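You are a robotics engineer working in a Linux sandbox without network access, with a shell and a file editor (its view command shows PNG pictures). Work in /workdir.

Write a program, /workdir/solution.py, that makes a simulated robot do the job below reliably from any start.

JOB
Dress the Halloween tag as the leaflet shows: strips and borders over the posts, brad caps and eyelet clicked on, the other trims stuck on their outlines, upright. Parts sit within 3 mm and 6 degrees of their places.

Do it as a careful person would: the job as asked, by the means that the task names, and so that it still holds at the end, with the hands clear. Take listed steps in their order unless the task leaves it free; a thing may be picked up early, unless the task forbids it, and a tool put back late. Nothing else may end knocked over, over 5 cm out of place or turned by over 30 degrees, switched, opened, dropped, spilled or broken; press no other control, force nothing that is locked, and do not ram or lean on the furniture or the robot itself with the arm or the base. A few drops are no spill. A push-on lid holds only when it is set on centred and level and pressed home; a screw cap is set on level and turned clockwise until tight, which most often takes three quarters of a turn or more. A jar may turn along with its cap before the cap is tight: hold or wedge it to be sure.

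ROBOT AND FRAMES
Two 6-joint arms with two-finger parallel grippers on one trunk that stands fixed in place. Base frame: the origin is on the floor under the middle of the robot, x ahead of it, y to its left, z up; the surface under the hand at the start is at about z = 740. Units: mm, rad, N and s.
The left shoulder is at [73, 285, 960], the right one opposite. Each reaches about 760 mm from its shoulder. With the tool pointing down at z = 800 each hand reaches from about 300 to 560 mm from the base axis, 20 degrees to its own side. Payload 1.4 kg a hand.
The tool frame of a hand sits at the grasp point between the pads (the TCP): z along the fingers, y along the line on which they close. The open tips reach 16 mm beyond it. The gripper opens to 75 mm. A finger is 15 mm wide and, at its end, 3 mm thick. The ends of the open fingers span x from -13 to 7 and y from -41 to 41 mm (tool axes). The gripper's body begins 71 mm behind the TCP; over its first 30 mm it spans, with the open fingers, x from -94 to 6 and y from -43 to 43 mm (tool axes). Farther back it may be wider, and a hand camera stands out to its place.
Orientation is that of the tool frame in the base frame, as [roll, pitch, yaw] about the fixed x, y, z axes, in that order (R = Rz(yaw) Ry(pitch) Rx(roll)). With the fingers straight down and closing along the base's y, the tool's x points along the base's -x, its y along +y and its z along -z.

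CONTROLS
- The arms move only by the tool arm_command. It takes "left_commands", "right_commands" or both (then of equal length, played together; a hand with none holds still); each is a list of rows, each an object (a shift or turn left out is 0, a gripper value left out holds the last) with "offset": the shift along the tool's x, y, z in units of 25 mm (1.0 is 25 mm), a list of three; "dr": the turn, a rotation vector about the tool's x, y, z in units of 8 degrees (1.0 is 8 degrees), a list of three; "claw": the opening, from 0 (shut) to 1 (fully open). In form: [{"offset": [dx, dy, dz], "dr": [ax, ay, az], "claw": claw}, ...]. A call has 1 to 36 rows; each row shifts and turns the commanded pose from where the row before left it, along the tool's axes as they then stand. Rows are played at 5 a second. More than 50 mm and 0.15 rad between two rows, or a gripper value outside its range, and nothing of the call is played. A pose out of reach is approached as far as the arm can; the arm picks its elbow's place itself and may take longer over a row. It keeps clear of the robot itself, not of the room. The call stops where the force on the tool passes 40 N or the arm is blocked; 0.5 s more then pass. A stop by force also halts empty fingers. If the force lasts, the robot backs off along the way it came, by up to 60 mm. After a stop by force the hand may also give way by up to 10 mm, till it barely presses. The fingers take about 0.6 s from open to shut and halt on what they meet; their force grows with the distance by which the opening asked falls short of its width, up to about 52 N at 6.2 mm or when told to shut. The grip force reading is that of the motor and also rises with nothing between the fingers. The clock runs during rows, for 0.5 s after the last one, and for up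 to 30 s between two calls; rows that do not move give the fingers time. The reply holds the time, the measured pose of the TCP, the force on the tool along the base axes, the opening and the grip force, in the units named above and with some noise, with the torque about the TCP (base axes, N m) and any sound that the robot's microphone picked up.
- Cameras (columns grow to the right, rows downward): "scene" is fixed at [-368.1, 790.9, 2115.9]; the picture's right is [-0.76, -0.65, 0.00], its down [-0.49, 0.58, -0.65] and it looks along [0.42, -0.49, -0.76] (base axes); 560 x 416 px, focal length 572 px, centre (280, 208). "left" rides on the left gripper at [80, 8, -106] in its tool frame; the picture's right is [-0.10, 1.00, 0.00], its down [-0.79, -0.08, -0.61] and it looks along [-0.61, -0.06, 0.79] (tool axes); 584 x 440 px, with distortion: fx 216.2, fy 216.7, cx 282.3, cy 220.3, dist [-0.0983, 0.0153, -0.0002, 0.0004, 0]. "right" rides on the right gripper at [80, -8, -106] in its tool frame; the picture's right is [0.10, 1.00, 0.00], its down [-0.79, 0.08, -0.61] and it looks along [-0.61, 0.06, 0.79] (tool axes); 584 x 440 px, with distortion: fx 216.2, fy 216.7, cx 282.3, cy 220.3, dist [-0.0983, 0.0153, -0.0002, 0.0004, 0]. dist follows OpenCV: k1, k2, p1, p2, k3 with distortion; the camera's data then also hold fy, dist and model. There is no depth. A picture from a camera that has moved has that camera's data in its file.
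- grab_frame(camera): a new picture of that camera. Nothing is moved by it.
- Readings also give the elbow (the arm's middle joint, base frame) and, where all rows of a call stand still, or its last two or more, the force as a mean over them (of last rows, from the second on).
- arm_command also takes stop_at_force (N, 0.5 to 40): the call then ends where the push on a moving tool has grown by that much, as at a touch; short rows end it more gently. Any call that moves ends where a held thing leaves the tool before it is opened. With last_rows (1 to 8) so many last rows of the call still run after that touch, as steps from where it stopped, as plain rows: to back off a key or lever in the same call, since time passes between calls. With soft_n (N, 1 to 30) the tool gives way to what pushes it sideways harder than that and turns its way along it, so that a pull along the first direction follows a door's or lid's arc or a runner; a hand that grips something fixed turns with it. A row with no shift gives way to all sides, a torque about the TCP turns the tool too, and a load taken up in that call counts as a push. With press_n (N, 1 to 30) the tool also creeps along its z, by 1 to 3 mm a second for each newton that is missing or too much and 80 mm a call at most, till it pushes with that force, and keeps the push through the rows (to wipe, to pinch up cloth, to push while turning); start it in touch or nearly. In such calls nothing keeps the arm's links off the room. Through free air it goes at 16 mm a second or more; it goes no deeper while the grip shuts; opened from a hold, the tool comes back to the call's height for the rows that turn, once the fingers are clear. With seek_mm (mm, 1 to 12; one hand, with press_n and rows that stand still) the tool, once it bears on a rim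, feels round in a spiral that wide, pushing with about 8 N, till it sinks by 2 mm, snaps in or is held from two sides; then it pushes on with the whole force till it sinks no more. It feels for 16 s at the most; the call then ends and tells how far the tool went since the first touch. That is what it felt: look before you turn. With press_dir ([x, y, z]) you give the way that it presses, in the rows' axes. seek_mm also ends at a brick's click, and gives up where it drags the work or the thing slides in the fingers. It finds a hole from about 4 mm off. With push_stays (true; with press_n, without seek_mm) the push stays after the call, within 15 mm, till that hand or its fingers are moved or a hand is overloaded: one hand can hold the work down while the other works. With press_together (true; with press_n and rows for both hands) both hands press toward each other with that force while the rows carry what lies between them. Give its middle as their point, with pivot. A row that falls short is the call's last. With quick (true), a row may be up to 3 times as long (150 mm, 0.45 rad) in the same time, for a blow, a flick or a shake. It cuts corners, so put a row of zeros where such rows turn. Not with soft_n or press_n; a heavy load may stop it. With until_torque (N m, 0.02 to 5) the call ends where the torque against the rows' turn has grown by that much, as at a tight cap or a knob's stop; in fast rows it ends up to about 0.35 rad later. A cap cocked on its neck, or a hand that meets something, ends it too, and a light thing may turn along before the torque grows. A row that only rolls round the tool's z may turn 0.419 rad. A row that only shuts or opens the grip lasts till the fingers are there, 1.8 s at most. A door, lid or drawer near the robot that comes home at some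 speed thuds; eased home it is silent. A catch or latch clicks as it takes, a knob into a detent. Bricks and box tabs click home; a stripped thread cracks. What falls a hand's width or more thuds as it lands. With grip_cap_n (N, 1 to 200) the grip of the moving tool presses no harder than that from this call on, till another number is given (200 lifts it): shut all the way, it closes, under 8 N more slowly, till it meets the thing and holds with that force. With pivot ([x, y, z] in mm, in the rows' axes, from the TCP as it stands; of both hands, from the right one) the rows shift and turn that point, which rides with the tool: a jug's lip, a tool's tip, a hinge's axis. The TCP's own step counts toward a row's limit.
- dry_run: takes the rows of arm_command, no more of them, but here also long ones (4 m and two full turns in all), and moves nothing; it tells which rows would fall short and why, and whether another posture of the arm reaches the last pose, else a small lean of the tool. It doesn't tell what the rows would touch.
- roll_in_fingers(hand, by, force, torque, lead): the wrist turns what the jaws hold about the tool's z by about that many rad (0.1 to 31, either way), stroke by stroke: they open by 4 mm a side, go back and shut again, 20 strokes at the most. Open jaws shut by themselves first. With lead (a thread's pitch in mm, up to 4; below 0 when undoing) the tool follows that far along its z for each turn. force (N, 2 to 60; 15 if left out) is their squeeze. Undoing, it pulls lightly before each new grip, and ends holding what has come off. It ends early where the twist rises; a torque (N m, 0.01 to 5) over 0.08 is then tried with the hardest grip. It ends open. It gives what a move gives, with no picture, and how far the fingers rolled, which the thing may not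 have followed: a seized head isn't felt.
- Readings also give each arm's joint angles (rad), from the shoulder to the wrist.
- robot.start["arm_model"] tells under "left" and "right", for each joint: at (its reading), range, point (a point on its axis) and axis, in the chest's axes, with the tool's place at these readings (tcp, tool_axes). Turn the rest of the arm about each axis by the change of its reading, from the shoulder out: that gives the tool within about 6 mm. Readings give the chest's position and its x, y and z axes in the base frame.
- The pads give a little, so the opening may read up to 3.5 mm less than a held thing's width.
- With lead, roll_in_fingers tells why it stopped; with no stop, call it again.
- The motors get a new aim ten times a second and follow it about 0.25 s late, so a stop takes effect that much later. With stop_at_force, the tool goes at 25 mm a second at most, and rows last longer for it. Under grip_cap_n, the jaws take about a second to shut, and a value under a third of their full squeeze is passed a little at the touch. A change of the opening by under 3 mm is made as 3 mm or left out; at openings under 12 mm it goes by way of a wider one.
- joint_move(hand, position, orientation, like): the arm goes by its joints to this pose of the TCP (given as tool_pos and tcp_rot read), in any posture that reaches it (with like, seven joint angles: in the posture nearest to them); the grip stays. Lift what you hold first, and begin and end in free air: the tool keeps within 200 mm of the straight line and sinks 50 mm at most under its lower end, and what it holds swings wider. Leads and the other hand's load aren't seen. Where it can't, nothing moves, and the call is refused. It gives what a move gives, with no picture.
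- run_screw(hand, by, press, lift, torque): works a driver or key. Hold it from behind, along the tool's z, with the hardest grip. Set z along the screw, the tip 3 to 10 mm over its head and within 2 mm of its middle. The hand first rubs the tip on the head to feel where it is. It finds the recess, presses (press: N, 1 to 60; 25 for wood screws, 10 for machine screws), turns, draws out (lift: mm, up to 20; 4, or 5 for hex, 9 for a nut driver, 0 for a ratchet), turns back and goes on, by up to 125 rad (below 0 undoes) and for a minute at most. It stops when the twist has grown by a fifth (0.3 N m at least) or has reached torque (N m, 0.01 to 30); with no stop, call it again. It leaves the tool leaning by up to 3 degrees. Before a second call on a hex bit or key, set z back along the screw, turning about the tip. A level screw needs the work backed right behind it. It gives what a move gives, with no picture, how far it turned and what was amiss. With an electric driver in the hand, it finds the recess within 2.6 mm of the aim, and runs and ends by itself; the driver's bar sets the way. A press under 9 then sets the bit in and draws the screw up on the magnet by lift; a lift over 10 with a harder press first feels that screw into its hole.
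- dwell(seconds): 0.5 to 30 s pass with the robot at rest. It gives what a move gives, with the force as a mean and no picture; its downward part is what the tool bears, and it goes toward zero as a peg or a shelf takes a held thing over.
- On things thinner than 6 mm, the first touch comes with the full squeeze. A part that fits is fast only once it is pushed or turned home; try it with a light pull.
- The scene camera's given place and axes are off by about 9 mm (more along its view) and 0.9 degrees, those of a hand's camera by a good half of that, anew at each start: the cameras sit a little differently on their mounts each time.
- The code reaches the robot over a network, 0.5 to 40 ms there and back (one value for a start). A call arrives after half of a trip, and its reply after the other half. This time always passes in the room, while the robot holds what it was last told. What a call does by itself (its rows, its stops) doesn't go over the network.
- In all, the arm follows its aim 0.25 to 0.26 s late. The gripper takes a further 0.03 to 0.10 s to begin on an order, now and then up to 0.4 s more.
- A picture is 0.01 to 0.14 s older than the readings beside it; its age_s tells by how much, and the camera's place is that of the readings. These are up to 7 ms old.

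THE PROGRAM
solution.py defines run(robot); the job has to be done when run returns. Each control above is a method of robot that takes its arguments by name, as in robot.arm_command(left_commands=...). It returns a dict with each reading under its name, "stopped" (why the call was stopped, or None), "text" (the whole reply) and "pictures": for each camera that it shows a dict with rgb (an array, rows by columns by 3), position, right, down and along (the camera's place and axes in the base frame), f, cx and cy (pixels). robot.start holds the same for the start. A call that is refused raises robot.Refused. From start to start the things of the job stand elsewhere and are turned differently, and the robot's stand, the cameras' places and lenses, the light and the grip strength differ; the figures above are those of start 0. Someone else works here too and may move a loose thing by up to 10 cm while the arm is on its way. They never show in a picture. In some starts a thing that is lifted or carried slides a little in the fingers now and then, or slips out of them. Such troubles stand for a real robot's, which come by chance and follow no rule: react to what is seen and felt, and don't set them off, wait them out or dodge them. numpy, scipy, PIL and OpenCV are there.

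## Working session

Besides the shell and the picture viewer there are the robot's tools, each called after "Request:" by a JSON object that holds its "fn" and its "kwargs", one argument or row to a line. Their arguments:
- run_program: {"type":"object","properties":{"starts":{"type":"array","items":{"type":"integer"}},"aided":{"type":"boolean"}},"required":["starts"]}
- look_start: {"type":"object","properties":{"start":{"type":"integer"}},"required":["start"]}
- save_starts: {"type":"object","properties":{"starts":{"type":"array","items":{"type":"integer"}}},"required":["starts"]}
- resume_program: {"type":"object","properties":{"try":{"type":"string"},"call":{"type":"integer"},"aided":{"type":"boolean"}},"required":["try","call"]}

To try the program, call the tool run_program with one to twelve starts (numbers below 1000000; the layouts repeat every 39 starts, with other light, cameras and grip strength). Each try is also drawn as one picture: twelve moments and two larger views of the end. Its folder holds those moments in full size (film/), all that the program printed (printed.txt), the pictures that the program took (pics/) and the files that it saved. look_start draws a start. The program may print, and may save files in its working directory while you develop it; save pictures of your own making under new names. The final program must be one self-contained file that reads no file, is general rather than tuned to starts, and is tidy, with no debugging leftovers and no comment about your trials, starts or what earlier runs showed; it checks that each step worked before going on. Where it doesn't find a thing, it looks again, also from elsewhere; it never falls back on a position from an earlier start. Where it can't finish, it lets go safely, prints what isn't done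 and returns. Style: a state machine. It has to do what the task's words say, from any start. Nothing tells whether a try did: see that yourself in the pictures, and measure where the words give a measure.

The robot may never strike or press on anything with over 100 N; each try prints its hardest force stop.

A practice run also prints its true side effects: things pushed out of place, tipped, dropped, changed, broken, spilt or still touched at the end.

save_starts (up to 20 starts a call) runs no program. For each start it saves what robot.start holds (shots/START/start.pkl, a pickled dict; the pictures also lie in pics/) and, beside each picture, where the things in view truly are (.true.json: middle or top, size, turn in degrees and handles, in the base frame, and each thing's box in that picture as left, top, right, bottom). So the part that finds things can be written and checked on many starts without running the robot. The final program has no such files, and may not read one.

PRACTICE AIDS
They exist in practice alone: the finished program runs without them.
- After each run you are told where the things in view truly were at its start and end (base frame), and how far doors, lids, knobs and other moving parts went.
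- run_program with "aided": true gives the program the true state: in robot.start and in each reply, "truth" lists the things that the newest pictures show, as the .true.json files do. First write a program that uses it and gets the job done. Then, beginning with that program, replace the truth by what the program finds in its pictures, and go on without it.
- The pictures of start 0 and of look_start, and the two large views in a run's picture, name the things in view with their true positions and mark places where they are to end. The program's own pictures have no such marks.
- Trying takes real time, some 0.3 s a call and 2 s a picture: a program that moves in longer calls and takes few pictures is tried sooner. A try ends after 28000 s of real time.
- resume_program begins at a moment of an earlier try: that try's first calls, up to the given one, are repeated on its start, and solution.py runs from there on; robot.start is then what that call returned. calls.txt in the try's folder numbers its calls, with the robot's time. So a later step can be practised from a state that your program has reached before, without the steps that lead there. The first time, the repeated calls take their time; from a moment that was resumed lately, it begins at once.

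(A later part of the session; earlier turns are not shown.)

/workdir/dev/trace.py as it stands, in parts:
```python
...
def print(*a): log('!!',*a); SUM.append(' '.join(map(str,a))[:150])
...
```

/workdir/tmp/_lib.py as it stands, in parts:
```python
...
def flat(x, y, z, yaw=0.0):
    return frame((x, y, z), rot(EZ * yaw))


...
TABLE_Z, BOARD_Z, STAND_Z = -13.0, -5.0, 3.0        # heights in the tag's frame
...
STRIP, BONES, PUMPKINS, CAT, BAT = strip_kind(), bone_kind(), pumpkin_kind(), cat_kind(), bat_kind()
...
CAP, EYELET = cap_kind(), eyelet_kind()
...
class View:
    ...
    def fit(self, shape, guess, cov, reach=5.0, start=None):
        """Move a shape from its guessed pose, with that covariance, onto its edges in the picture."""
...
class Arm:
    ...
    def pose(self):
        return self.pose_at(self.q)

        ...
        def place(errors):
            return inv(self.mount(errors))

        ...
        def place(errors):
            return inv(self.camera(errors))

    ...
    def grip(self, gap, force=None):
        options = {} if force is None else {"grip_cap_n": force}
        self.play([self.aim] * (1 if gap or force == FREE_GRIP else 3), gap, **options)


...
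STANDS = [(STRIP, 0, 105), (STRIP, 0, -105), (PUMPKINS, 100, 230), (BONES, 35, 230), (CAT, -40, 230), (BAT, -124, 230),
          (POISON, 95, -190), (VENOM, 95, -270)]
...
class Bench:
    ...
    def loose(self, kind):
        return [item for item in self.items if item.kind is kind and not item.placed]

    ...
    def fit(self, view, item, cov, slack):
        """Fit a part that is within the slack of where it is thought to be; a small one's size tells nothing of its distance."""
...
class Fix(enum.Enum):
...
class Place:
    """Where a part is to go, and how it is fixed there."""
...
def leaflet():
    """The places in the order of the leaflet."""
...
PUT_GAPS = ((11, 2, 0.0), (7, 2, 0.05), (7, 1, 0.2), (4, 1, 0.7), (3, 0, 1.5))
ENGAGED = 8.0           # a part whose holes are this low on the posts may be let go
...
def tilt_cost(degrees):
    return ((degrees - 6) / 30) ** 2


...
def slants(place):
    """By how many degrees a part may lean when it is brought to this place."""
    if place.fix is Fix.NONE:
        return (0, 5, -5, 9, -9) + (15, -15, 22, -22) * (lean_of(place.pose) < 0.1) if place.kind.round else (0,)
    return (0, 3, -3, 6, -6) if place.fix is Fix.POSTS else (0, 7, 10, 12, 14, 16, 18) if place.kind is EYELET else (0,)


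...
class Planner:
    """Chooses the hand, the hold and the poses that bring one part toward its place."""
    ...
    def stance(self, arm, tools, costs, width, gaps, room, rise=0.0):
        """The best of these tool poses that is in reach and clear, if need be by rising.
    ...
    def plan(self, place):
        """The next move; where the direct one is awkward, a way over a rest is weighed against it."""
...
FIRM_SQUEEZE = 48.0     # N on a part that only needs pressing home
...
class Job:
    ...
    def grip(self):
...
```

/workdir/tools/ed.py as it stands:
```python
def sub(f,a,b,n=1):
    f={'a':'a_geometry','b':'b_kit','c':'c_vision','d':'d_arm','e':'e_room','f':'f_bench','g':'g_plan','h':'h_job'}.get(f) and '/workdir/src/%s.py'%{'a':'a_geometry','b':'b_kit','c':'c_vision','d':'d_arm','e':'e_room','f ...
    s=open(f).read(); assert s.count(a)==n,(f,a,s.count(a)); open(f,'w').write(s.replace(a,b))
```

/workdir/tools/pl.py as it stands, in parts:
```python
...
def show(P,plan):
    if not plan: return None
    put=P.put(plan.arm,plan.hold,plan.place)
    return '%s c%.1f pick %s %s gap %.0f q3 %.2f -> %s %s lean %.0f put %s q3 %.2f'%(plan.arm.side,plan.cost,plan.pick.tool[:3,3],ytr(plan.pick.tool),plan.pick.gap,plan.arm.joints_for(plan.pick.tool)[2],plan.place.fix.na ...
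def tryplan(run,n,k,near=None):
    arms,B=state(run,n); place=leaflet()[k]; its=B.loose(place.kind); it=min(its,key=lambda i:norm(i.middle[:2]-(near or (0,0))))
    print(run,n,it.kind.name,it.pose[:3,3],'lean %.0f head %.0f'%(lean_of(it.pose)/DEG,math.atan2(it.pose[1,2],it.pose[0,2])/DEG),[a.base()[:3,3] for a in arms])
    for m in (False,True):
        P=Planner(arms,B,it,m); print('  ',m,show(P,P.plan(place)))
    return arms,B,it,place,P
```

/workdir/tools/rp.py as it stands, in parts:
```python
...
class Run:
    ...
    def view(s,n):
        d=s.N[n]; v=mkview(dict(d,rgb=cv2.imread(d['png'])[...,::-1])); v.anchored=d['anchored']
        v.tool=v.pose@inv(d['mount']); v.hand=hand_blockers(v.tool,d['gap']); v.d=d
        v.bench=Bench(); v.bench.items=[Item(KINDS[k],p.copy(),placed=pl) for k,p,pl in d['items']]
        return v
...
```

View /workdir/tmp/a.png

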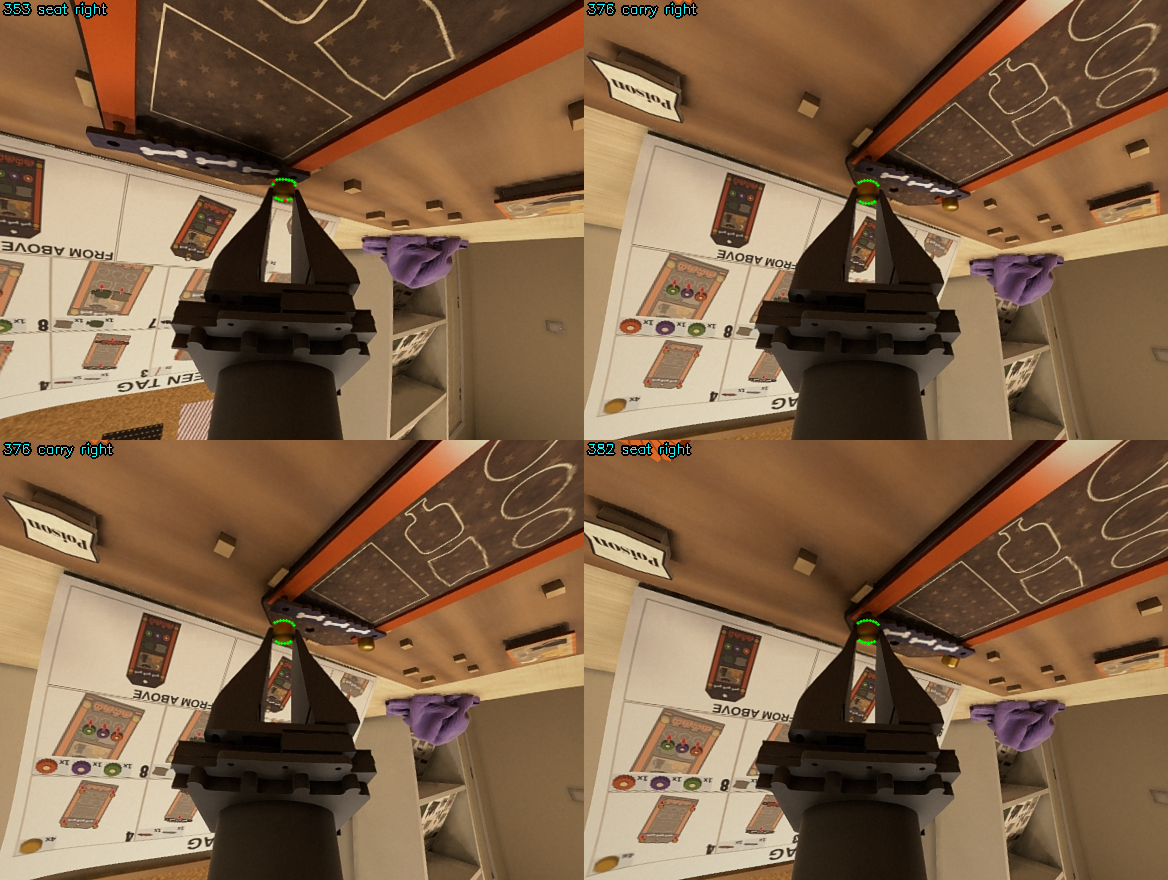

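```bash
cd /workdir && rm -rf tmp/src_bak7 && cp -r src tmp/src_bak7 && cat > tmp/e1.py <<'E'
from ed import sub
sub('h','''        arm.grip(0, FIRM_SQUEEZE)
        with contextlib''','''        with contextlib''')
sub('h','''slid if slid.sure and (slid.score > fit.score + 0.17 or not fit.sure) else fit''','''slid if slid.sure and slid.score > fit.score + (0.17 if fit.sure else 0.07) else fit''')
sub('h','''        if not (fit.sure and view.anchored) or place.fix is Fix.POSTS and fit.score < 0.56:
            return None''','''        if not view.anchored or fit.score < LEAST_SCORES[place.fix] or not (fit.sure or place.fix is Fix.CLICK):
            return None''')
sub('h','''TRIES, SETBACKS =''','''LEAST_SCORES = {Fix.POSTS: 0.56, Fix.CLICK: 0.33, Fix.GLUE: 0.45}    # of a fit that shows a part at its place
TRIES, SETBACKS =''')
sub('g','''    return (0, 3, -3, 6, -6) if place.fix is Fix.POSTS else (0, 7, 10, 12, 14, 16, 18) if place.kind is EYELET else (0,)''',
'''    if place.fix is Fix.POSTS:
        return (0, *(side * slant for slant in (3, 6, 8, 10, 12, 14) for side in (1, -1)))
    return (0, 7, 10, 12, 14, 16, 18) if place.kind is EYELET else (0,)''')
sub('g','''            cost += 2 * tilt_cost(tilt) + abs(roll) * (0.35 + 0.1 * lift) + math.hypot(x, y) / 25
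''','''            cost += 2 * tilt_cost(tilt) + abs(roll) * (0.35 + 0.1 * lift) + math.hypot(x, y) / 25
            cost += (kind.tips < 0) * (max(0, tilt - 28) / 3 + max(0, abs(roll) - 10) / 3)      # the camera must see the holes well
''')
sub('g','''        rise = 3.0 if place.fix is Fix.NONE else 2.0 * lenient
        if place.fix is Fix.POSTS:
            poses[:, 2, 3] += 1.5
            rise, room = ENGAGED - 1.5 - place.pose[2, 3], room - 0.3
        return self.stance(arm, poses @ back, np.abs(slants(place)).repeat(len(upright)) / 5, hold.width, PUT_GAPS, room, rise)''',
'''        rise, costs = 3.0 if place.fix is Fix.NONE else 2.0 * lenient, np.abs(slants(place)).repeat(len(upright)) / 5
        if place.fix is Fix.POSTS:
            poses[:, 2, 3] += 1.5
            rise, room, costs = ENGAGED - 1.5 - place.pose[2, 3], room - 0.3, np.maximum(costs, costs ** 2 / 1.6)
        return self.stance(arm, poses @ back, costs, hold.width, PUT_GAPS, room, rise)''')
sub('g','''            stands = [Place(kind, flat(x, y, STAND_Z), Fix.NONE) for owner, x, y in STANDS if kind in (owner, PUMPKINS if owner is BONES else None)]
''','''            raised_spots = [(x, y) for owner, x, y in STANDS if owner is kind] + BORDER_RESTS * (kind in (BONES, PUMPKINS))
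            stands = [Place(kind, flat(x, y, STAND_Z), Fix.NONE) for x, y in raised_spots]
''')
sub('g','''HOVER = 22.0
''','''HOVER = 22.0
BORDER_RESTS = [(35, 230), (-10, 0), (-50, 0)]       # on the nearer stand, or across the two strips
''')
E
PYTHONPATH=tools python tmp/e1.py && cd tools && cat > h4.py <<'E'
from pl import *
for run,n in (('049_start550',104),('049_start562',97),('049_start555',115),('049_start571',115)):
    R=Run(run); n=min(R.N,key=lambda m:abs(m-n))
    t=time.time(); arms,B,it,place,P=tryplan(run,n,2); print('   t %.0f'%(time.time()-t))
    for pos in ((-10,0),):
        it.pose=flat(*pos,3); P=Planner(arms,B,it,False); print('     from bridge:',show(P,P.plan(place)))
    it.pose=place.pose; it.placed=True; it=B.loose(PUMPKINS)[0]; t=time.time()
    for m in (False,True):
        P=Planner(arms,B,it,m); print('     pumpkin:',show(P,P.plan(leaflet()[3])),'t %.0f'%(time.time()-t))
E
python h4.py
```

```text
049_start550 104 bone border [ 34.86 230.75   2.92] lean 0 head -88 [array([-510.06,   11.06, -757.16]), array([-546.55,   17.66, -752.63])]
   False left c12.3 pick [ 33.38 256.51  15.59] 90/-26/-7 gap 34 q3 1.05 -> POSTS [76.  0.  3.] lean 0 put 90/-26/-15 q3 0.76
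   True left c12.3 pick [ 33.38 256.51  15.59] 90/-26/-7 gap 34 q3 1.05 -> POSTS [76.  0.  3.] lean 0 put 90/-26/-15 q3 0.76
   t 17
     from bridge: left c14.5 pick [-10.97  29.32  17.71] -90/28/4 gap 34 q3 1.00 -> POSTS [76.  0.  3.] lean 0 put -90/28/18 q3 0.70
     pumpkin: left c15.0 pick [ 95.96 281.37  14.56] -90/16/13 gap 26 q3 0.72 -> NONE [ 35. 230.   3.] lean 0 put -90/16/13 q3 1.36 t 2
     pumpkin: left c15.0 pick [ 95.96 281.37  14.56] -90/16/13 gap 26 q3 0.72 -> NONE [ 35. 230.   3.] lean 0 put -90/16/13 q3 1.36 t 4
049_start562 97 bone border [ 35.19 231.96   2.93] lean 0 head -64 [array([-506.73,   60.95, -758.67]), array([-521.89,   67.04, -753.13])]
   False left c13.9 pick [ 32.82 259.6   16.46] 90/-26/-10 gap 34 q3 1.29 -> POSTS [76.  0.  3.] lean 0 put 90/-26/-18 q3 0.80
   True left c13.9 pick [ 32.82 259.6   16.46] 90/-26/-10 gap 34 q3 1.29 -> POSTS [76.  0.  3.] lean 0 put 90/-26/-18 q3 0.80
   t 17
     from bridge: right c10.3 pick [-10.97 -20.32  17.71] 90/28/-4 gap 34 q3 1.22 -> POSTS [76.  0.  3.] lean 0 put 90/28/-14 q3 0.81
     pumpkin: left c13.5 pick [ 95.96 281.37  14.56] -90/16/13 gap 26 q3 0.80 -> NONE [ 35. 230.   3.] lean 0 put -90/16/13 q3 1.40 t 2
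     pumpkin: left c13.5 pick [ 95.96 281.37  14.56] -90/16/13 gap 26 q3 0.80 -> NONE [ 35. 230.   3.] lean 0 put -90/16/13 q3 1.40 t 4
049_start555 115 bone border [ 34.99 232.2    2.94] lean 0 head -9 [array([-539.13,   11.53, -754.62]), array([-508.3 ,    8.71, -756.55])]
   False left c15.2 pick [ 32.59 259.86  16.42] 90/-26/-10 gap 34 q3 1.01 -> POSTS [76.  0.  3.] lean 0 put 90/-26/-20 q3 0.79
   True left c15.2 pick [ 32.59 259.86  16.42] 90/-26/-10 gap 34 q3 1.01 -> POSTS [76.  0.  3.] lean 0 put 90/-26/-20 q3 0.79
   t 16
     from bridge: right c10.9 pick [-10.97 -29.32  17.71] 90/28/-4 gap 34 q3 1.19 -> POSTS [76.  0.  3.] lean 0 put 90/28/-14 q3 0.78
     pumpkin: left c20.6 pick [ 94.86 281.77  15.68] -90/22/16 gap 30 q3 0.67 -> NONE [ 35. 230.   3.] lean 0 put -90/22/16 q3 1.36 t 2
     pumpkin: left c20.6 pick [ 94.86 281.77  15.68] -90/22/16 gap 30 q3 0.67 -> NONE [ 35. 230.   3.] lean 0 put -90/22/16 q3 1.36 t 3
049_start571 115 bone border [ 35.52 231.64   2.9 ] lean 0 head -69 [array([-499.09,   11.05, -763.04]), array([-470.99,    9.48, -757.9 ])]
   False left c10.9 pick [ 34.04 257.43  15.49] 90/-26/-7 gap 34 q3 1.12 -> POSTS [76.  0.  3.] lean 0 put 90/-26/-13 q3 0.79
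   True left c10.9 pick [ 34.04 257.43  15.49] 90/-26/-7 gap 34 q3 1.12 -> POSTS [76.  0.  3.] lean 0 put 90/-26/-13 q3 0.79
   t 13
     from bridge: right c9.7 pick [-10.97 -29.32  17.71] 90/28/-4 gap 34 q3 1.27 -> POSTS [76.  0.  3.] lean 0 put 90/28/-12 q3 0.79
     pumpkin: left c12.9 pick [ 95.96 281.37  14.56] -90/16/13 gap 26 q3 0.83 -> NONE [ 35. 230.   3.] lean 0 put -90/16/13 q3 1.42 t 2
     pumpkin: left c12.9 pick [ 95.96 281.37  14.56] -90/16/13 gap 26 q3 0.83 -> NONE [ 35. 230.   3.] lean 0 put -90/16/13 q3 1.42 t 4
```

```bash
cd /workdir && cat > dev/x7.py <<'E'

LIMIT=1000
def setup(job,start):
    job.places=[p for p in job.places if p.fix is Fix.POSTS or p.kind is EYELET]
E
cat src/*.py dev/trace.py dev/x7.py > solution.py && python -m pyflakes solution.py 2>/dev/null | head; python -c "import ast;ast.parse(open('solution.py').read())"
```

```text
(no output)
```

Request:
{"fn": "run_program", "kwargs": {
  "starts": [555,550,562,571,549,558,566,589,594,601,610,588]
}}

```text
start 555: the program ran to its end; ended at 339 s after 248 calls; force stops 0; side effects: none; picture: runs/050_start555/film.png
truly, at the start (base frame, mm): glitter strip middle [540.0, 90.0, 757.0], turned -90.0 degrees; glitter strip middle [540.0, -120.0, 757.0], turned -90.0 degrees; pumpkin border middle [640.0, 215.0, 757.0], turned -90.0 degrees; bone border middle [575.0, 215.0, 757.0], turned -90.0 degrees; cat picture middle [500.0, 215.0, 759.0], turned -90.0 degrees; poison label middle [635.0, -205.0, 760.0], turned -90.0 degrees; venom label middle [635.0, -285.0, 760.0], turned -90.0 degrees; paper rosette middle [513.0, -145.0, 755.0], turned 108.0 degrees; paper rosette middle [503.0, -274.0, 755.0], turned -174.0 degrees; paper rosette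 middle [560.0, -305.0, 763.0], turned -90.0 degrees; chipboard bat middle [416.0, 215.0, 760.0], turned -90.0 degrees; brad cap middle [428.0, -155.0, 754.0], turned -143.0 degrees; brad cap middle [330.0, 96.0, 746.0], turned 16.0 degrees; brad cap middle [337.0, -209.0, 746.0], turned 75.0 degrees; brad cap middle [366.0, -391.0, 746.0], turned 88.0 degrees; tufted eyelet middle [376.0, -18.0, 757.0], turned -90.0 degrees
truly, at the end (base frame, mm): glitter strip middle [526.0, 34.0, 754.0], turned -90.0 degrees; glitter strip middle [527.0, -66.0, 754.0], turned -90.0 degrees; pumpkin border middle [439.0, -16.0, 757.0], turned -90.0 degrees; bone border middle [615.0, -15.0, 757.0], turned -90.0 degrees; poison label middle [635.0, -205.0, 760.0], turned -90.0 degrees; venom label middle [635.0, -285.0, 760.0], turned -90.0 degrees; paper rosette middle [513.0, -145.0, 755.0], turned 108.0 degrees; paper rosette middle [503.0, -274.0, 755.0], turned -174.0 degrees; paper rosette middle [560.0, -305.0, 763.0], turned -90.0 degrees; brad cap middle [428.0, -155.0, 754.0], turned -143.0 degrees; brad cap middle [330.0, 96.0, 746.0], turned 16.0 degrees; brad cap middle [337.0, -209.0, 746.0], turned 75.0 degrees; brad cap middle [366.0, -391.0, 746.0], turned 88.0 degrees; tufted eyelet middle [643.0, -15.0, 764.0], turned -151.0 degrees
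The tag is dressed.
calls 248 sim 339 real 492 cpu 26 tries [1, 1, 1, 1, 2]

start 550: the program ran to its end; ended at 436 s after 302 calls; force stops 0; side effects: none; picture: runs/050_start550/film.png
truly, at the start (base frame, mm): glitter strip middle [540.0, 90.0, 757.0], turned -90.0 degrees; glitter strip middle [540.0, -120.0, 757.0], turned -90.0 degrees; pumpkin border middle [640.0, 215.0, 757.0], turned -90.0 degrees; bone border middle [575.0, 215.0, 757.0], turned -90.0 degrees; cat picture middle [500.0, 215.0, 759.0], turned -90.0 degrees; poison label middle [635.0, -205.0, 760.0], turned -90.0 degrees; venom label middle [635.0, -285.0, 760.0], turned -90.0 degrees; paper rosette middle [522.0, -201.0, 755.0], turned 178.0 degrees; paper rosette middle [560.0, -245.0, 763.0], turned -90.0 degrees; paper rosette middle [560.0, -305.0, 763.0], turned -90.0 degrees; chipboard bat middle [416.0, 215.0, 760.0], turned -90.0 degrees; brad cap middle [449.0, -195.0, 754.0], turned 131.0 degrees; brad cap middle [450.0, -247.0, 754.0], turned -12.0 degrees; brad cap middle [366.0, -322.0, 754.0], turned 57.0 degrees; brad cap middle [435.0, -370.0, 746.0], turned -82.0 degrees; tufted eyelet middle [409.0, -411.0, 749.0], turned 147.0 degrees
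truly, at the end (base frame, mm): glitter strip middle [528.0, 35.0, 754.0], turned -90.0 degrees; glitter strip middle [528.0, -65.0, 754.0], turned -90.0 degrees; pumpkin border middle [440.0, -15.0, 757.0], turned -90.0 degrees; bone border middle [616.0, -14.0, 757.0], turned -90.0 degrees; cat picture middle [501.0, 215.0, 759.0], turned -90.0 degrees; poison label middle [636.0, -206.0, 760.0], turned -90.0 degrees; venom label middle [635.0, -286.0, 760.0], turned -90.0 degrees; paper rosette middle [522.0, -201.0, 755.0], turned 178.0 degrees; paper rosette middle [560.0, -245.0, 763.0], turned -90.0 degrees; paper rosette middle [560.0, -305.0, 763.0], turned -90.0 degrees; chipboard bat middle [417.0, 215.0, 760.0], turned -90.0 degrees; brad cap middle [393.0, -145.0, 754.0], turned 129.0 degrees; brad cap middle [450.0, -247.0, 754.0], turned -12.0 degrees; brad cap middle [366.0, -322.0, 754.0], turned 57.0 degrees; brad cap middle [435.0, -370.0, 746.0], turned -82.0 degrees; tufted eyelet middle [644.0, -15.0, 764.0], turned 120.0 degrees
Setback in carry: the bone border sits badly in the fingers
The tag is dressed.
calls 302 sim 436 real 749 cpu 62 tries [1, 1, 2, 1, 2]

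start 562: the program ran to its end; ended at 374 s after 292 calls; force stops 0; side effects: none; picture: runs/050_start562/film.png
truly, at the start (base frame, mm): glitter strip middle [540.0, 40.0, 757.0], turned -90.0 degrees; glitter strip middle [540.0, -170.0, 757.0], turned -90.0 degrees; pumpkin border middle [640.0, 165.0, 757.0], turned -90.0 degrees; bone border middle [575.0, 165.0, 757.0], turned -90.0 degrees; cat picture middle [500.0, 165.0, 759.0], turned -90.0 degrees; poison label middle [635.0, -255.0, 760.0], turned -90.0 degrees; venom label middle [635.0, -335.0, 760.0], turned -90.0 degrees; paper rosette middle [560.0, -235.0, 763.0], turned -90.0 degrees; paper rosette middle [560.0, -295.0, 763.0], turned -90.0 degrees; paper rosette middle [541.0, -346.0, 757.0], turned -19.0 degrees; chipboard bat middle [416.0, 165.0, 760.0], turned -90.0 degrees; brad cap middle [340.0, 8.0, 746.0], turned 33.0 degrees; brad cap middle [336.0, -139.0, 746.0], turned -76.0 degrees; brad cap middle [498.0, -259.0, 754.0], turned 100.0 degrees; brad cap middle [664.0, -202.0, 754.0], turned -128.0 degrees; tufted eyelet middle [434.0, -203.0, 757.0], turned 106.0 degrees
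truly, at the end (base frame, mm): glitter strip middle [529.0, -14.0, 754.0], turned -90.0 degrees; glitter strip middle [529.0, -114.0, 754.0], turned -90.0 degrees; pumpkin border middle [441.0, -65.0, 757.0], turned -90.0 degrees; bone border middle [617.0, -64.0, 757.0], turned -90.0 degrees; cat picture middle [500.0, 165.0, 759.0], turned -90.0 degrees; poison label middle [635.0, -255.0, 760.0], turned -90.0 degrees; venom label middle [635.0, -335.0, 760.0], turned -90.0 degrees; paper rosette middle [560.0, -235.0, 763.0], turned -90.0 degrees; paper rosette middle [560.0, -295.0, 763.0], turned -90.0 degrees; paper rosette middle [541.0, -346.0, 757.0], turned -19.0 degrees; chipboard bat middle [416.0, 165.0, 760.0], turned -90.0 degrees; brad cap middle [340.0, 8.0, 746.0], turned 33.0 degrees; brad cap middle [336.0, -139.0, 746.0], turned -76.0 degrees; brad cap middle [498.0, -259.0, 754.0], turned 100.0 degrees; brad cap middle [664.0, -202.0, 754.0], turned -128.0 degrees; tufted eyelet middle [627.0, -68.0, 764.0], turned 89.0 degrees
The eyelet is not where it was. x2
The eyelet has not clicked; taking it anew where it stands.
No eyelet is in sight; looking again.
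DEV skip eyelet
The tag is dressed.
calls 292 sim 374 real 583 cpu 29 tries [1, 1, 1, 1]

start 571: the program ran to its end; ended at 426 s after 311 calls; force stops 0; side effects: none; picture: runs/050_start571/film.png
truly, at the start (base frame, mm): glitter strip middle [540.0, 90.0, 757.0], turned -90.0 degrees; glitter strip middle [540.0, -120.0, 757.0], turned -90.0 degrees; pumpkin border middle [640.0, 215.0, 757.0], turned -90.0 degrees; bone border middle [575.0, 215.0, 757.0], turned -90.0 degrees; cat picture middle [500.0, 215.0, 759.0], turned -90.0 degrees; poison label middle [635.0, -205.0, 760.0], turned -90.0 degrees; venom label middle [635.0, -285.0, 760.0], turned -90.0 degrees; paper rosette middle [514.0, -211.0, 755.0], turned -34.0 degrees; paper rosette middle [560.0, -245.0, 763.0], turned -90.0 degrees; paper rosette middle [520.0, -305.0, 755.0], turned 18.0 degrees; chipboard bat middle [416.0, 215.0, 760.0], turned -90.0 degrees; brad cap middle [402.0, -142.0, 754.0], turned 22.0 degrees; brad cap middle [336.0, -71.0, 746.0], turned -145.0 degrees; brad cap middle [666.0, -122.0, 754.0], turned 14.0 degrees; brad cap middle [673.0, -304.0, 754.0], turned -129.0 degrees; tufted eyelet middle [437.0, -277.0, 757.0], turned 58.0 degrees
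truly, at the end (base frame, mm): glitter strip middle [528.0, 35.0, 754.0], turned -90.0 degrees; glitter strip middle [527.0, -65.0, 754.0], turned -90.0 degrees; pumpkin border middle [440.0, -15.0, 757.0], turned -90.0 degrees; bone border middle [616.0, -16.0, 757.0], turned -90.0 degrees; cat picture middle [500.0, 215.0, 759.0], turned -90.0 degrees; poison label middle [635.0, -205.0, 760.0], turned -90.0 degrees; venom label middle [635.0, -285.0, 760.0], turned -90.0 degrees; paper rosette middle [514.0, -211.0, 755.0], turned -34.0 degrees; paper rosette middle [560.0, -245.0, 763.0], turned -90.0 degrees; paper rosette middle [520.0, -305.0, 755.0], turned 18.0 degrees; chipboard bat middle [416.0, 215.0, 760.0], turned -90.0 degrees; brad cap middle [402.0, -142.0, 754.0], turned 22.0 degrees; brad cap middle [336.0, -71.0, 746.0], turned -145.0 degrees; brad cap middle [666.0, -122.0, 754.0], turned 14.0 degrees; brad cap middle [673.0, -304.0, 754.0], turned -129.0 degrees; tufted eyelet middle [644.0, -16.0, 764.0], turned -121.0 degrees
Setback in grip: the fingers have not closed on the pumpkin border
The tag is dressed.
calls 311 sim 426 real 626 cpu 30 tries [1, 1, 1, 3, 2]

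start 549: the program ran to its end; ended at 343 s after 248 calls; force stops 0; side effects: none; picture: runs/050_start549/film.png
truly, at the start (base frame, mm): glitter strip middle [540.0, 240.0, 757.0], turned -90.0 degrees; glitter strip middle [540.0, 30.0, 757.0], turned -90.0 degrees; pumpkin border middle [640.0, 365.0, 757.0], turned -90.0 degrees; bone border middle [575.0, 365.0, 757.0], turned -90.0 degrees; cat picture middle [500.0, 365.0, 759.0], turned -90.0 degrees; poison label middle [635.0, -55.0, 760.0], turned -90.0 degrees; venom label middle [635.0, -135.0, 760.0], turned -90.0 degrees; paper rosette middle [520.0, -65.0, 755.0], turned -158.0 degrees; paper rosette middle [579.0, -96.0, 757.0], turned 47.0 degrees; paper rosette middle [517.0, -144.0, 755.0], turned 57.0 degrees; chipboard bat middle [416.0, 365.0, 760.0], turned -90.0 degrees; brad cap middle [501.0, -259.0, 746.0], turned 69.0 degrees; brad cap middle [372.0, -86.0, 754.0], turned -112.0 degrees; brad cap middle [420.0, -292.0, 746.0], turned -156.0 degrees; brad cap middle [345.0, -172.0, 746.0], turned -175.0 degrees; tufted eyelet middle [370.0, 32.0, 757.0], turned -3.0 degrees
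truly, at the end (base frame, mm): glitter strip middle [528.0, 185.0, 754.0], turned -90.0 degrees; glitter strip middle [527.0, 85.0, 754.0], turned -90.0 degrees; pumpkin border middle [440.0, 135.0, 757.0], turned -90.0 degrees; bone border middle [616.0, 135.0, 757.0], turned -90.0 degrees; cat picture middle [500.0, 365.0, 759.0], turned -90.0 degrees; poison label middle [635.0, -55.0, 760.0], turned -90.0 degrees; venom label middle [635.0, -135.0, 760.0], turned -90.0 degrees; paper rosette middle [520.0, -65.0, 755.0], turned -158.0 degrees; paper rosette middle [579.0, -96.0, 757.0], turned 47.0 degrees; paper rosette middle [517.0, -144.0, 755.0], turned 56.0 degrees; chipboard bat middle [416.0, 365.0, 760.0], turned -90.0 degrees; brad cap middle [501.0, -259.0, 746.0], turned 69.0 degrees; brad cap middle [372.0, -86.0, 754.0], turned -112.0 degrees; brad cap middle [420.0, -292.0, 746.0], turned -156.0 degrees; brad cap middle [345.0, -172.0, 746.0], turned -175.0 degrees; tufted eyelet middle [644.0, 135.0, 764.0], turned 120.0 degrees
Setback in carry: the bone border sits badly in the fingers
The tag is dressed.
calls 248 sim 343 real 506 cpu 30 tries [1, 1, 2, 1, 2]

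start 558: the program ran to its end; ended at 358 s after 248 calls; force stops 0; side effects: none; picture: runs/050_start558/film.png
truly, at the start (base frame, mm): glitter strip middle [540.0, 190.0, 757.0], turned -90.0 degrees; glitter strip middle [540.0, -20.0, 757.0], turned -90.0 degrees; pumpkin border middle [640.0, 315.0, 757.0], turned -90.0 degrees; bone border middle [575.0, 315.0, 757.0], turned -90.0 degrees; cat picture middle [500.0, 315.0, 759.0], turned -90.0 degrees; poison label middle [635.0, -105.0, 760.0], turned -90.0 degrees; venom label middle [635.0, -185.0, 760.0], turned -90.0 degrees; paper rosette middle [579.0, -106.0, 755.0], turned 155.0 degrees; paper rosette middle [504.0, -161.0, 755.0], turned 9.0 degrees; paper rosette middle [525.0, -200.0, 755.0], turned -172.0 degrees; chipboard bat middle [416.0, 315.0, 760.0], turned -90.0 degrees; brad cap middle [336.0, -38.0, 746.0], turned -139.0 degrees; brad cap middle [760.0, -153.0, 746.0], turned -62.0 degrees; brad cap middle [328.0, -183.0, 746.0], turned -28.0 degrees; brad cap middle [514.0, -242.0, 754.0], turned 23.0 degrees; tufted eyelet middle [331.0, -123.0, 749.0], turned 154.0 degrees
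truly, at the end (base frame, mm): glitter strip middle [527.0, 135.0, 754.0], turned -90.0 degrees; glitter strip middle [528.0, 35.0, 754.0], turned -90.0 degrees; pumpkin border middle [440.0, 85.0, 757.0], turned -90.0 degrees; bone border middle [615.0, 85.0, 757.0], turned -90.0 degrees; cat picture middle [500.0, 315.0, 759.0], turned -90.0 degrees; poison label middle [635.0, -105.0, 760.0], turned -90.0 degrees; venom label middle [635.0, -185.0, 760.0], turned -90.0 degrees; paper rosette middle [579.0, -106.0, 755.0], turned 155.0 degrees; paper rosette middle [504.0, -161.0, 755.0], turned 9.0 degrees; paper rosette middle [525.0, -200.0, 755.0], turned -172.0 degrees; chipboard bat middle [416.0, 315.0, 760.0], turned -90.0 degrees; brad cap middle [336.0, -38.0, 746.0], turned -139.0 degrees; brad cap middle [760.0, -153.0, 746.0], turned -62.0 degrees; brad cap middle [328.0, -183.0, 746.0], turned -28.0 degrees; brad cap middle [514.0, -242.0, 754.0], turned 23.0 degrees; tufted eyelet middle [644.0, 85.0, 764.0], turned 146.0 degrees
Setback in carry: the bone border sits badly in the fingers
The tag is dressed.
calls 248 sim 358 real 528 cpu 36 tries [1, 1, 2, 1, 2]

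start 566: the program ran to its end; ended at 310 s after 231 calls; force stops 0; side effects: none; picture: runs/050_start566/film.png
truly, at the start (base frame, mm): glitter strip middle [540.0, 240.0, 757.0], turned -90.0 degrees; glitter strip middle [540.0, 30.0, 757.0], turned -90.0 degrees; pumpkin border middle [640.0, 365.0, 757.0], turned -90.0 degrees; bone border middle [575.0, 365.0, 757.0], turned -90.0 degrees; cat picture middle [500.0, 365.0, 759.0], turned -90.0 degrees; poison label middle [635.0, -55.0, 760.0], turned -90.0 degrees; venom label middle [635.0, -135.0, 760.0], turned -90.0 degrees; paper rosette middle [517.0, -78.0, 755.0], turned -81.0 degrees; paper rosette middle [503.0, -158.0, 755.0], turned 146.0 degrees; paper rosette middle [559.0, -112.0, 758.0], turned -180.0 degrees; chipboard bat middle [416.0, 365.0, 760.0], turned -90.0 degrees; brad cap middle [376.0, 244.0, 754.0], turned -51.0 degrees; brad cap middle [438.0, -180.0, 754.0], turned -74.0 degrees; brad cap middle [372.0, -81.0, 754.0], turned -84.0 degrees; brad cap middle [459.0, -106.0, 754.0], turned 171.0 degrees; tufted eyelet middle [357.0, 11.0, 755.0], turned 155.0 degrees
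truly, at the end (base frame, mm): glitter strip middle [528.0, 185.0, 754.0], turned -90.0 degrees; glitter strip middle [527.0, 85.0, 754.0], turned -90.0 degrees; pumpkin border middle [440.0, 135.0, 757.0], turned -90.0 degrees; bone border middle [616.0, 135.0, 757.0], turned -90.0 degrees; cat picture middle [500.0, 365.0, 759.0], turned -90.0 degrees; poison label middle [635.0, -55.0, 760.0], turned -90.0 degrees; venom label middle [635.0, -135.0, 760.0], turned -90.0 degrees; paper rosette middle [517.0, -78.0, 755.0], turned -81.0 degrees; paper rosette middle [503.0, -158.0, 755.0], turned 146.0 degrees; paper rosette middle [559.0, -112.0, 758.0], turned -180.0 degrees; chipboard bat middle [416.0, 365.0, 760.0], turned -90.0 degrees; brad cap middle [376.0, 244.0, 754.0], turned -51.0 degrees; brad cap middle [438.0, -180.0, 754.0], turned -74.0 degrees; brad cap middle [372.0, -81.0, 754.0], turned -84.0 degrees; brad cap middle [459.0, -106.0, 754.0], turned 171.0 degrees; tufted eyelet middle [643.0, 135.0, 764.0], turned 90.0 degrees
The tag is dressed.
calls 231 sim 310 real 473 cpu 17 tries [1, 1, 1, 1, 2]

start 589: the program ran to its end; ended at 396 s after 279 calls; force stops 0; side effects: none; picture: runs/050_start589/film.png
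truly, at the start (base frame, mm): glitter strip middle [540.0, 90.0, 757.0], turned -90.0 degrees; glitter strip middle [540.0, -120.0, 757.0], turned -90.0 degrees; pumpkin border middle [640.0, 215.0, 757.0], turned -90.0 degrees; bone border middle [575.0, 215.0, 757.0], turned -90.0 degrees; cat picture middle [500.0, 215.0, 759.0], turned -90.0 degrees; poison label middle [635.0, -205.0, 760.0], turned -90.0 degrees; venom label middle [635.0, -285.0, 760.0], turned -90.0 degrees; paper rosette middle [522.0, -201.0, 755.0], turned 178.0 degrees; paper rosette middle [560.0, -245.0, 763.0], turned -90.0 degrees; paper rosette middle [560.0, -305.0, 763.0], turned -90.0 degrees; chipboard bat middle [416.0, 215.0, 760.0], turned -90.0 degrees; brad cap middle [449.0, -195.0, 754.0], turned 131.0 degrees; brad cap middle [450.0, -247.0, 754.0], turned -12.0 degrees; brad cap middle [366.0, -322.0, 754.0], turned 57.0 degrees; brad cap middle [435.0, -370.0, 746.0], turned -82.0 degrees; tufted eyelet middle [409.0, -411.0, 749.0], turned 147.0 degrees
truly, at the end (base frame, mm): glitter strip middle [528.0, 35.0, 754.0], turned -90.0 degrees; glitter strip middle [527.0, -65.0, 754.0], turned -90.0 degrees; pumpkin border middle [440.0, -15.0, 757.0], turned -90.0 degrees; bone border middle [615.0, -15.0, 757.0], turned -90.0 degrees; cat picture middle [500.0, 215.0, 759.0], turned -90.0 degrees; poison label middle [635.0, -205.0, 760.0], turned -90.0 degrees; venom label middle [635.0, -285.0, 760.0], turned -90.0 degrees; paper rosette middle [522.0, -201.0, 755.0], turned 178.0 degrees; paper rosette middle [560.0, -245.0, 763.0], turned -90.0 degrees; paper rosette middle [560.0, -305.0, 763.0], turned -90.0 degrees; chipboard bat middle [416.0, 215.0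, 760.0], turned -90.0 degrees; brad cap middle [449.0, -195.0, 754.0], turned 131.0 degrees; brad cap middle [450.0, -247.0, 754.0], turned -12.0 degrees; brad cap middle [366.0, -322.0, 754.0], turned 57.0 degrees; brad cap middle [435.0, -370.0, 746.0], turned -82.0 degrees; tufted eyelet middle [630.0, -5.0, 764.0], turned 78.0 degrees
The eyelet has not clicked; taking it anew where it stands.
The eyelet is not where it was.
No eyelet is in reach; looking again.
DEV skip eyelet
The tag is dressed.
calls 279 sim 396 real 585 cpu 29 tries [1, 1, 1, 1]

start 594: the program ran to its end; ended at 357 s after 266 calls; force stops 0; side effects: none; picture: runs/050_start594/film.png
truly, at the start (base frame, mm): glitter strip middle [540.0, 90.0, 757.0], turned -90.0 degrees; glitter strip middle [540.0, -120.0, 757.0], turned -90.0 degrees; pumpkin border middle [640.0, 215.0, 757.0], turned -90.0 degrees; bone border middle [575.0, 215.0, 757.0], turned -90.0 degrees; cat picture middle [500.0, 215.0, 759.0], turned -90.0 degrees; poison label middle [635.0, -205.0, 760.0], turned -90.0 degrees; venom label middle [635.0, -285.0, 760.0], turned -90.0 degrees; paper rosette middle [513.0, -145.0, 755.0], turned 108.0 degrees; paper rosette middle [503.0, -274.0, 755.0], turned -174.0 degrees; paper rosette middle [560.0, -305.0, 763.0], turned -90.0 degrees; chipboard bat middle [416.0, 215.0, 760.0], turned -90.0 degrees; brad cap middle [428.0, -155.0, 754.0], turned -143.0 degrees; brad cap middle [330.0, 96.0, 746.0], turned 16.0 degrees; brad cap middle [337.0, -209.0, 746.0], turned 75.0 degrees; brad cap middle [365.0, -391.0, 746.0], turned 88.0 degrees; tufted eyelet middle [376.0, -18.0, 757.0], turned -90.0 degrees
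truly, at the end (base frame, mm): glitter strip middle [527.0, 35.0, 754.0], turned -90.0 degrees; glitter strip middle [527.0, -65.0, 754.0], turned -90.0 degrees; pumpkin border middle [439.0, -15.0, 757.0], turned -90.0 degrees; bone border middle [615.0, -15.0, 757.0], turned -90.0 degrees; cat picture middle [499.0, 215.0, 759.0], turned -90.0 degrees; poison label middle [635.0, -205.0, 760.0], turned -90.0 degrees; venom label middle [635.0, -285.0, 760.0], turned -90.0 degrees; paper rosette middle [513.0, -145.0, 755.0], turned 108.0 degrees; paper rosette middle [503.0, -274.0, 755.0], turned -174.0 degrees; paper rosette middle [560.0, -305.0, 763.0], turned -90.0 degrees; chipboard bat middle [415.0, 215.0, 760.0], turned -90.0 degrees; brad cap middle [428.0, -155.0, 754.0], turned -143.0 degrees; brad cap middle [330.0, 96.0, 746.0], turned 16.0 degrees; brad cap middle [337.0, -209.0, 746.0], turned 75.0 degrees; brad cap middle [365.0, -391.0, 746.0], turned 88.0 degrees; tufted eyelet middle [643.0, -15.0, 764.0], turned -151.0 degrees
The tag is dressed.
calls 266 sim 357 real 562 cpu 26 tries [1, 1, 1, 1, 2]

start 601: the program ran to its end; ended at 501 s after 411 calls; force stops 0; side effects: none; picture: runs/050_start601/film.png
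truly, at the start (base frame, mm): glitter strip middle [540.0, 40.0, 757.0], turned -90.0 degrees; glitter strip middle [540.0, -170.0, 757.0], turned -90.0 degrees; pumpkin border middle [640.0, 165.0, 757.0], turned -90.0 degrees; bone border middle [575.0, 165.0, 757.0], turned -90.0 degrees; cat picture middle [500.0, 165.0, 759.0], turned -90.0 degrees; poison label middle [635.0, -255.0, 760.0], turned -90.0 degrees; venom label middle [635.0, -335.0, 760.0], turned -90.0 degrees; paper rosette middle [560.0, -235.0, 763.0], turned -90.0 degrees; paper rosette middle [560.0, -295.0, 763.0], turned -90.0 degrees; paper rosette middle [541.0, -346.0, 757.0], turned -19.0 degrees; chipboard bat middle [416.0, 165.0, 760.0], turned -90.0 degrees; brad cap middle [340.0, 8.0, 746.0], turned 33.0 degrees; brad cap middle [336.0, -139.0, 746.0], turned -76.0 degrees; brad cap middle [498.0, -259.0, 754.0], turned 100.0 degrees; brad cap middle [664.0, -202.0, 754.0], turned -128.0 degrees; tufted eyelet middle [434.0, -203.0, 757.0], turned 106.0 degrees
truly, at the end (base frame, mm): glitter strip middle [527.0, -15.0, 754.0], turned -90.0 degrees; glitter strip middle [527.0, -116.0, 754.0], turned -90.0 degrees; pumpkin border middle [440.0, -65.0, 757.0], turned -90.0 degrees; bone border middle [616.0, -65.0, 757.0], turned -90.0 degrees; cat picture middle [500.0, 165.0, 759.0], turned -90.0 degrees; poison label middle [635.0, -255.0, 760.0], turned -90.0 degrees; venom label middle [635.0, -335.0, 760.0], turned -90.0 degrees; paper rosette middle [560.0, -235.0, 763.0], turned -90.0 degrees; paper rosette middle [560.0, -295.0, 763.0], turned -90.0 degrees; paper rosette middle [540.0, -346.0, 757.0], turned -20.0 degrees; brad cap middle [340.0, 8.0, 746.0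], turned 33.0 degrees; brad cap middle [336.0, -139.0, 746.0], turned -76.0 degrees; brad cap middle [498.0, -259.0, 754.0], turned 100.0 degrees; brad cap middle [664.0, -202.0, 754.0], turned -128.0 degrees; tufted eyelet middle [644.0, -65.0, 764.0], turned -121.0 degrees
Setback in seat: the pumpkin border does not go over its posts
The tag is dressed.
calls 411 sim 501 real 864 cpu 35 tries [1, 1, 1, 2, 2]

start 610: the program ran to its end; ended at 456 s after 294 calls; force stops 0; side effects: none; picture: runs/050_start610/film.png
truly, at the start (base frame, mm): glitter strip middle [540.0, 90.0, 757.0], turned -90.0 degrees; glitter strip middle [540.0, -120.0, 757.0], turned -90.0 degrees; pumpkin border middle [640.0, 215.0, 757.0], turned -90.0 degrees; bone border middle [575.0, 215.0, 757.0], turned -90.0 degrees; cat picture middle [500.0, 215.0, 759.0], turned -90.0 degrees; poison label middle [635.0, -205.0, 760.0], turned -90.0 degrees; venom label middle [635.0, -285.0, 760.0], turned -90.0 degrees; paper rosette middle [514.0, -211.0, 755.0], turned -34.0 degrees; paper rosette middle [560.0, -245.0, 763.0], turned -90.0 degrees; paper rosette middle [520.0, -305.0, 755.0], turned 18.0 degrees; chipboard bat middle [416.0, 215.0, 760.0], turned -90.0 degrees; brad cap middle [402.0, -142.0, 754.0], turned 22.0 degrees; brad cap middle [336.0, -71.0, 746.0], turned -145.0 degrees; brad cap middle [666.0, -122.0, 754.0], turned 14.0 degrees; brad cap middle [673.0, -304.0, 754.0], turned -129.0 degrees; tufted eyelet middle [437.0, -277.0, 757.0], turned 58.0 degrees
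truly, at the end (base frame, mm): glitter strip middle [527.0, 35.0, 754.0], turned -90.0 degrees; glitter strip middle [528.0, -65.0, 754.0], turned -90.0 degrees; pumpkin border middle [440.0, -15.0, 757.0], turned -90.0 degrees; poison label middle [635.0, -205.0, 760.0], turned -90.0 degrees; venom label middle [635.0, -285.0, 760.0], turned -90.0 degrees; paper rosette middle [514.0, -211.0, 755.0], turned -34.0 degrees; paper rosette middle [560.0, -245.0, 763.0], turned -90.0 degrees; paper rosette middle [520.0, -305.0, 755.0], turned 18.0 degrees; brad cap middle [402.0, -142.0, 754.0], turned 22.0 degrees; brad cap middle [336.0, -71.0, 746.0], turned -145.0 degrees; brad cap middle [666.0, -122.0, 754.0], turned 14.0 degrees; brad cap middle [673.0, -304.0, 754.0], turned -129.0 degrees; tufted eyelet middle [644.0, -15.0, 764.0], turned -122.0 degrees
Setback in grip: the fingers have not closed on the bone border
The bone border is not where it was.
No bone border is in reach; looking again. x2
DEV skip bone border
The tag is dressed.
calls 294 sim 456 real 691 cpu 80 tries [1, 1, 2, 2]

start 588: the program ran to its end; ended at 318 s after 240 calls; force stops 0; side effects: none; picture: runs/050_start588/film.png
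truly, at the start (base frame, mm): glitter strip middle [540.0, 240.0, 757.0], turned -90.0 degrees; glitter strip middle [540.0, 30.0, 757.0], turned -90.0 degrees; pumpkin border middle [640.0, 365.0, 757.0], turned -90.0 degrees; bone border middle [575.0, 365.0, 757.0], turned -90.0 degrees; cat picture middle [500.0, 365.0, 759.0], turned -90.0 degrees; poison label middle [635.0, -55.0, 760.0], turned -90.0 degrees; venom label middle [635.0, -135.0, 760.0], turned -90.0 degrees; paper rosette middle [520.0, -65.0, 755.0], turned -158.0 degrees; paper rosette middle [579.0, -96.0, 757.0], turned 47.0 degrees; paper rosette middle [517.0, -144.0, 755.0], turned 57.0 degrees; chipboard bat middle [416.0, 365.0, 760.0], turned -90.0 degrees; brad cap middle [501.0, -259.0, 746.0], turned 69.0 degrees; brad cap middle [372.0, -86.0, 754.0], turned -112.0 degrees; brad cap middle [420.0, -292.0, 746.0], turned -156.0 degrees; brad cap middle [345.0, -172.0, 746.0], turned -175.0 degrees; tufted eyelet middle [370.0, 32.0, 757.0], turned -3.0 degrees
truly, at the end (base frame, mm): glitter strip middle [528.0, 185.0, 754.0], turned -90.0 degrees; glitter strip middle [527.0, 85.0, 754.0], turned -90.0 degrees; pumpkin border middle [440.0, 136.0, 757.0], turned -90.0 degrees; bone border middle [616.0, 135.0, 757.0], turned -90.0 degrees; cat picture middle [500.0, 365.0, 759.0], turned -90.0 degrees; poison label middle [635.0, -55.0, 760.0], turned -90.0 degrees; venom label middle [635.0, -135.0, 760.0], turned -90.0 degrees; paper rosette middle [520.0, -65.0, 755.0], turned -158.0 degrees; paper rosette middle [579.0, -96.0, 757.0], turned 47.0 degrees; paper rosette middle [517.0, -144.0, 755.0], turned 57.0 degrees; chipboard bat middle [416.0, 365.0, 760.0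], turned -90.0 degrees; brad cap middle [501.0, -259.0, 746.0], turned 69.0 degrees; brad cap middle [372.0, -86.0, 754.0], turned -112.0 degrees; brad cap middle [420.0, -292.0, 746.0], turned -156.0 degrees; brad cap middle [345.0, -172.0, 746.0], turned -175.0 degrees; tufted eyelet middle [644.0, 135.0, 764.0], turned 119.0 degrees
The tag is dressed.
calls 240 sim 318 real 449 cpu 16 tries [1, 1, 1, 1, 2]
```

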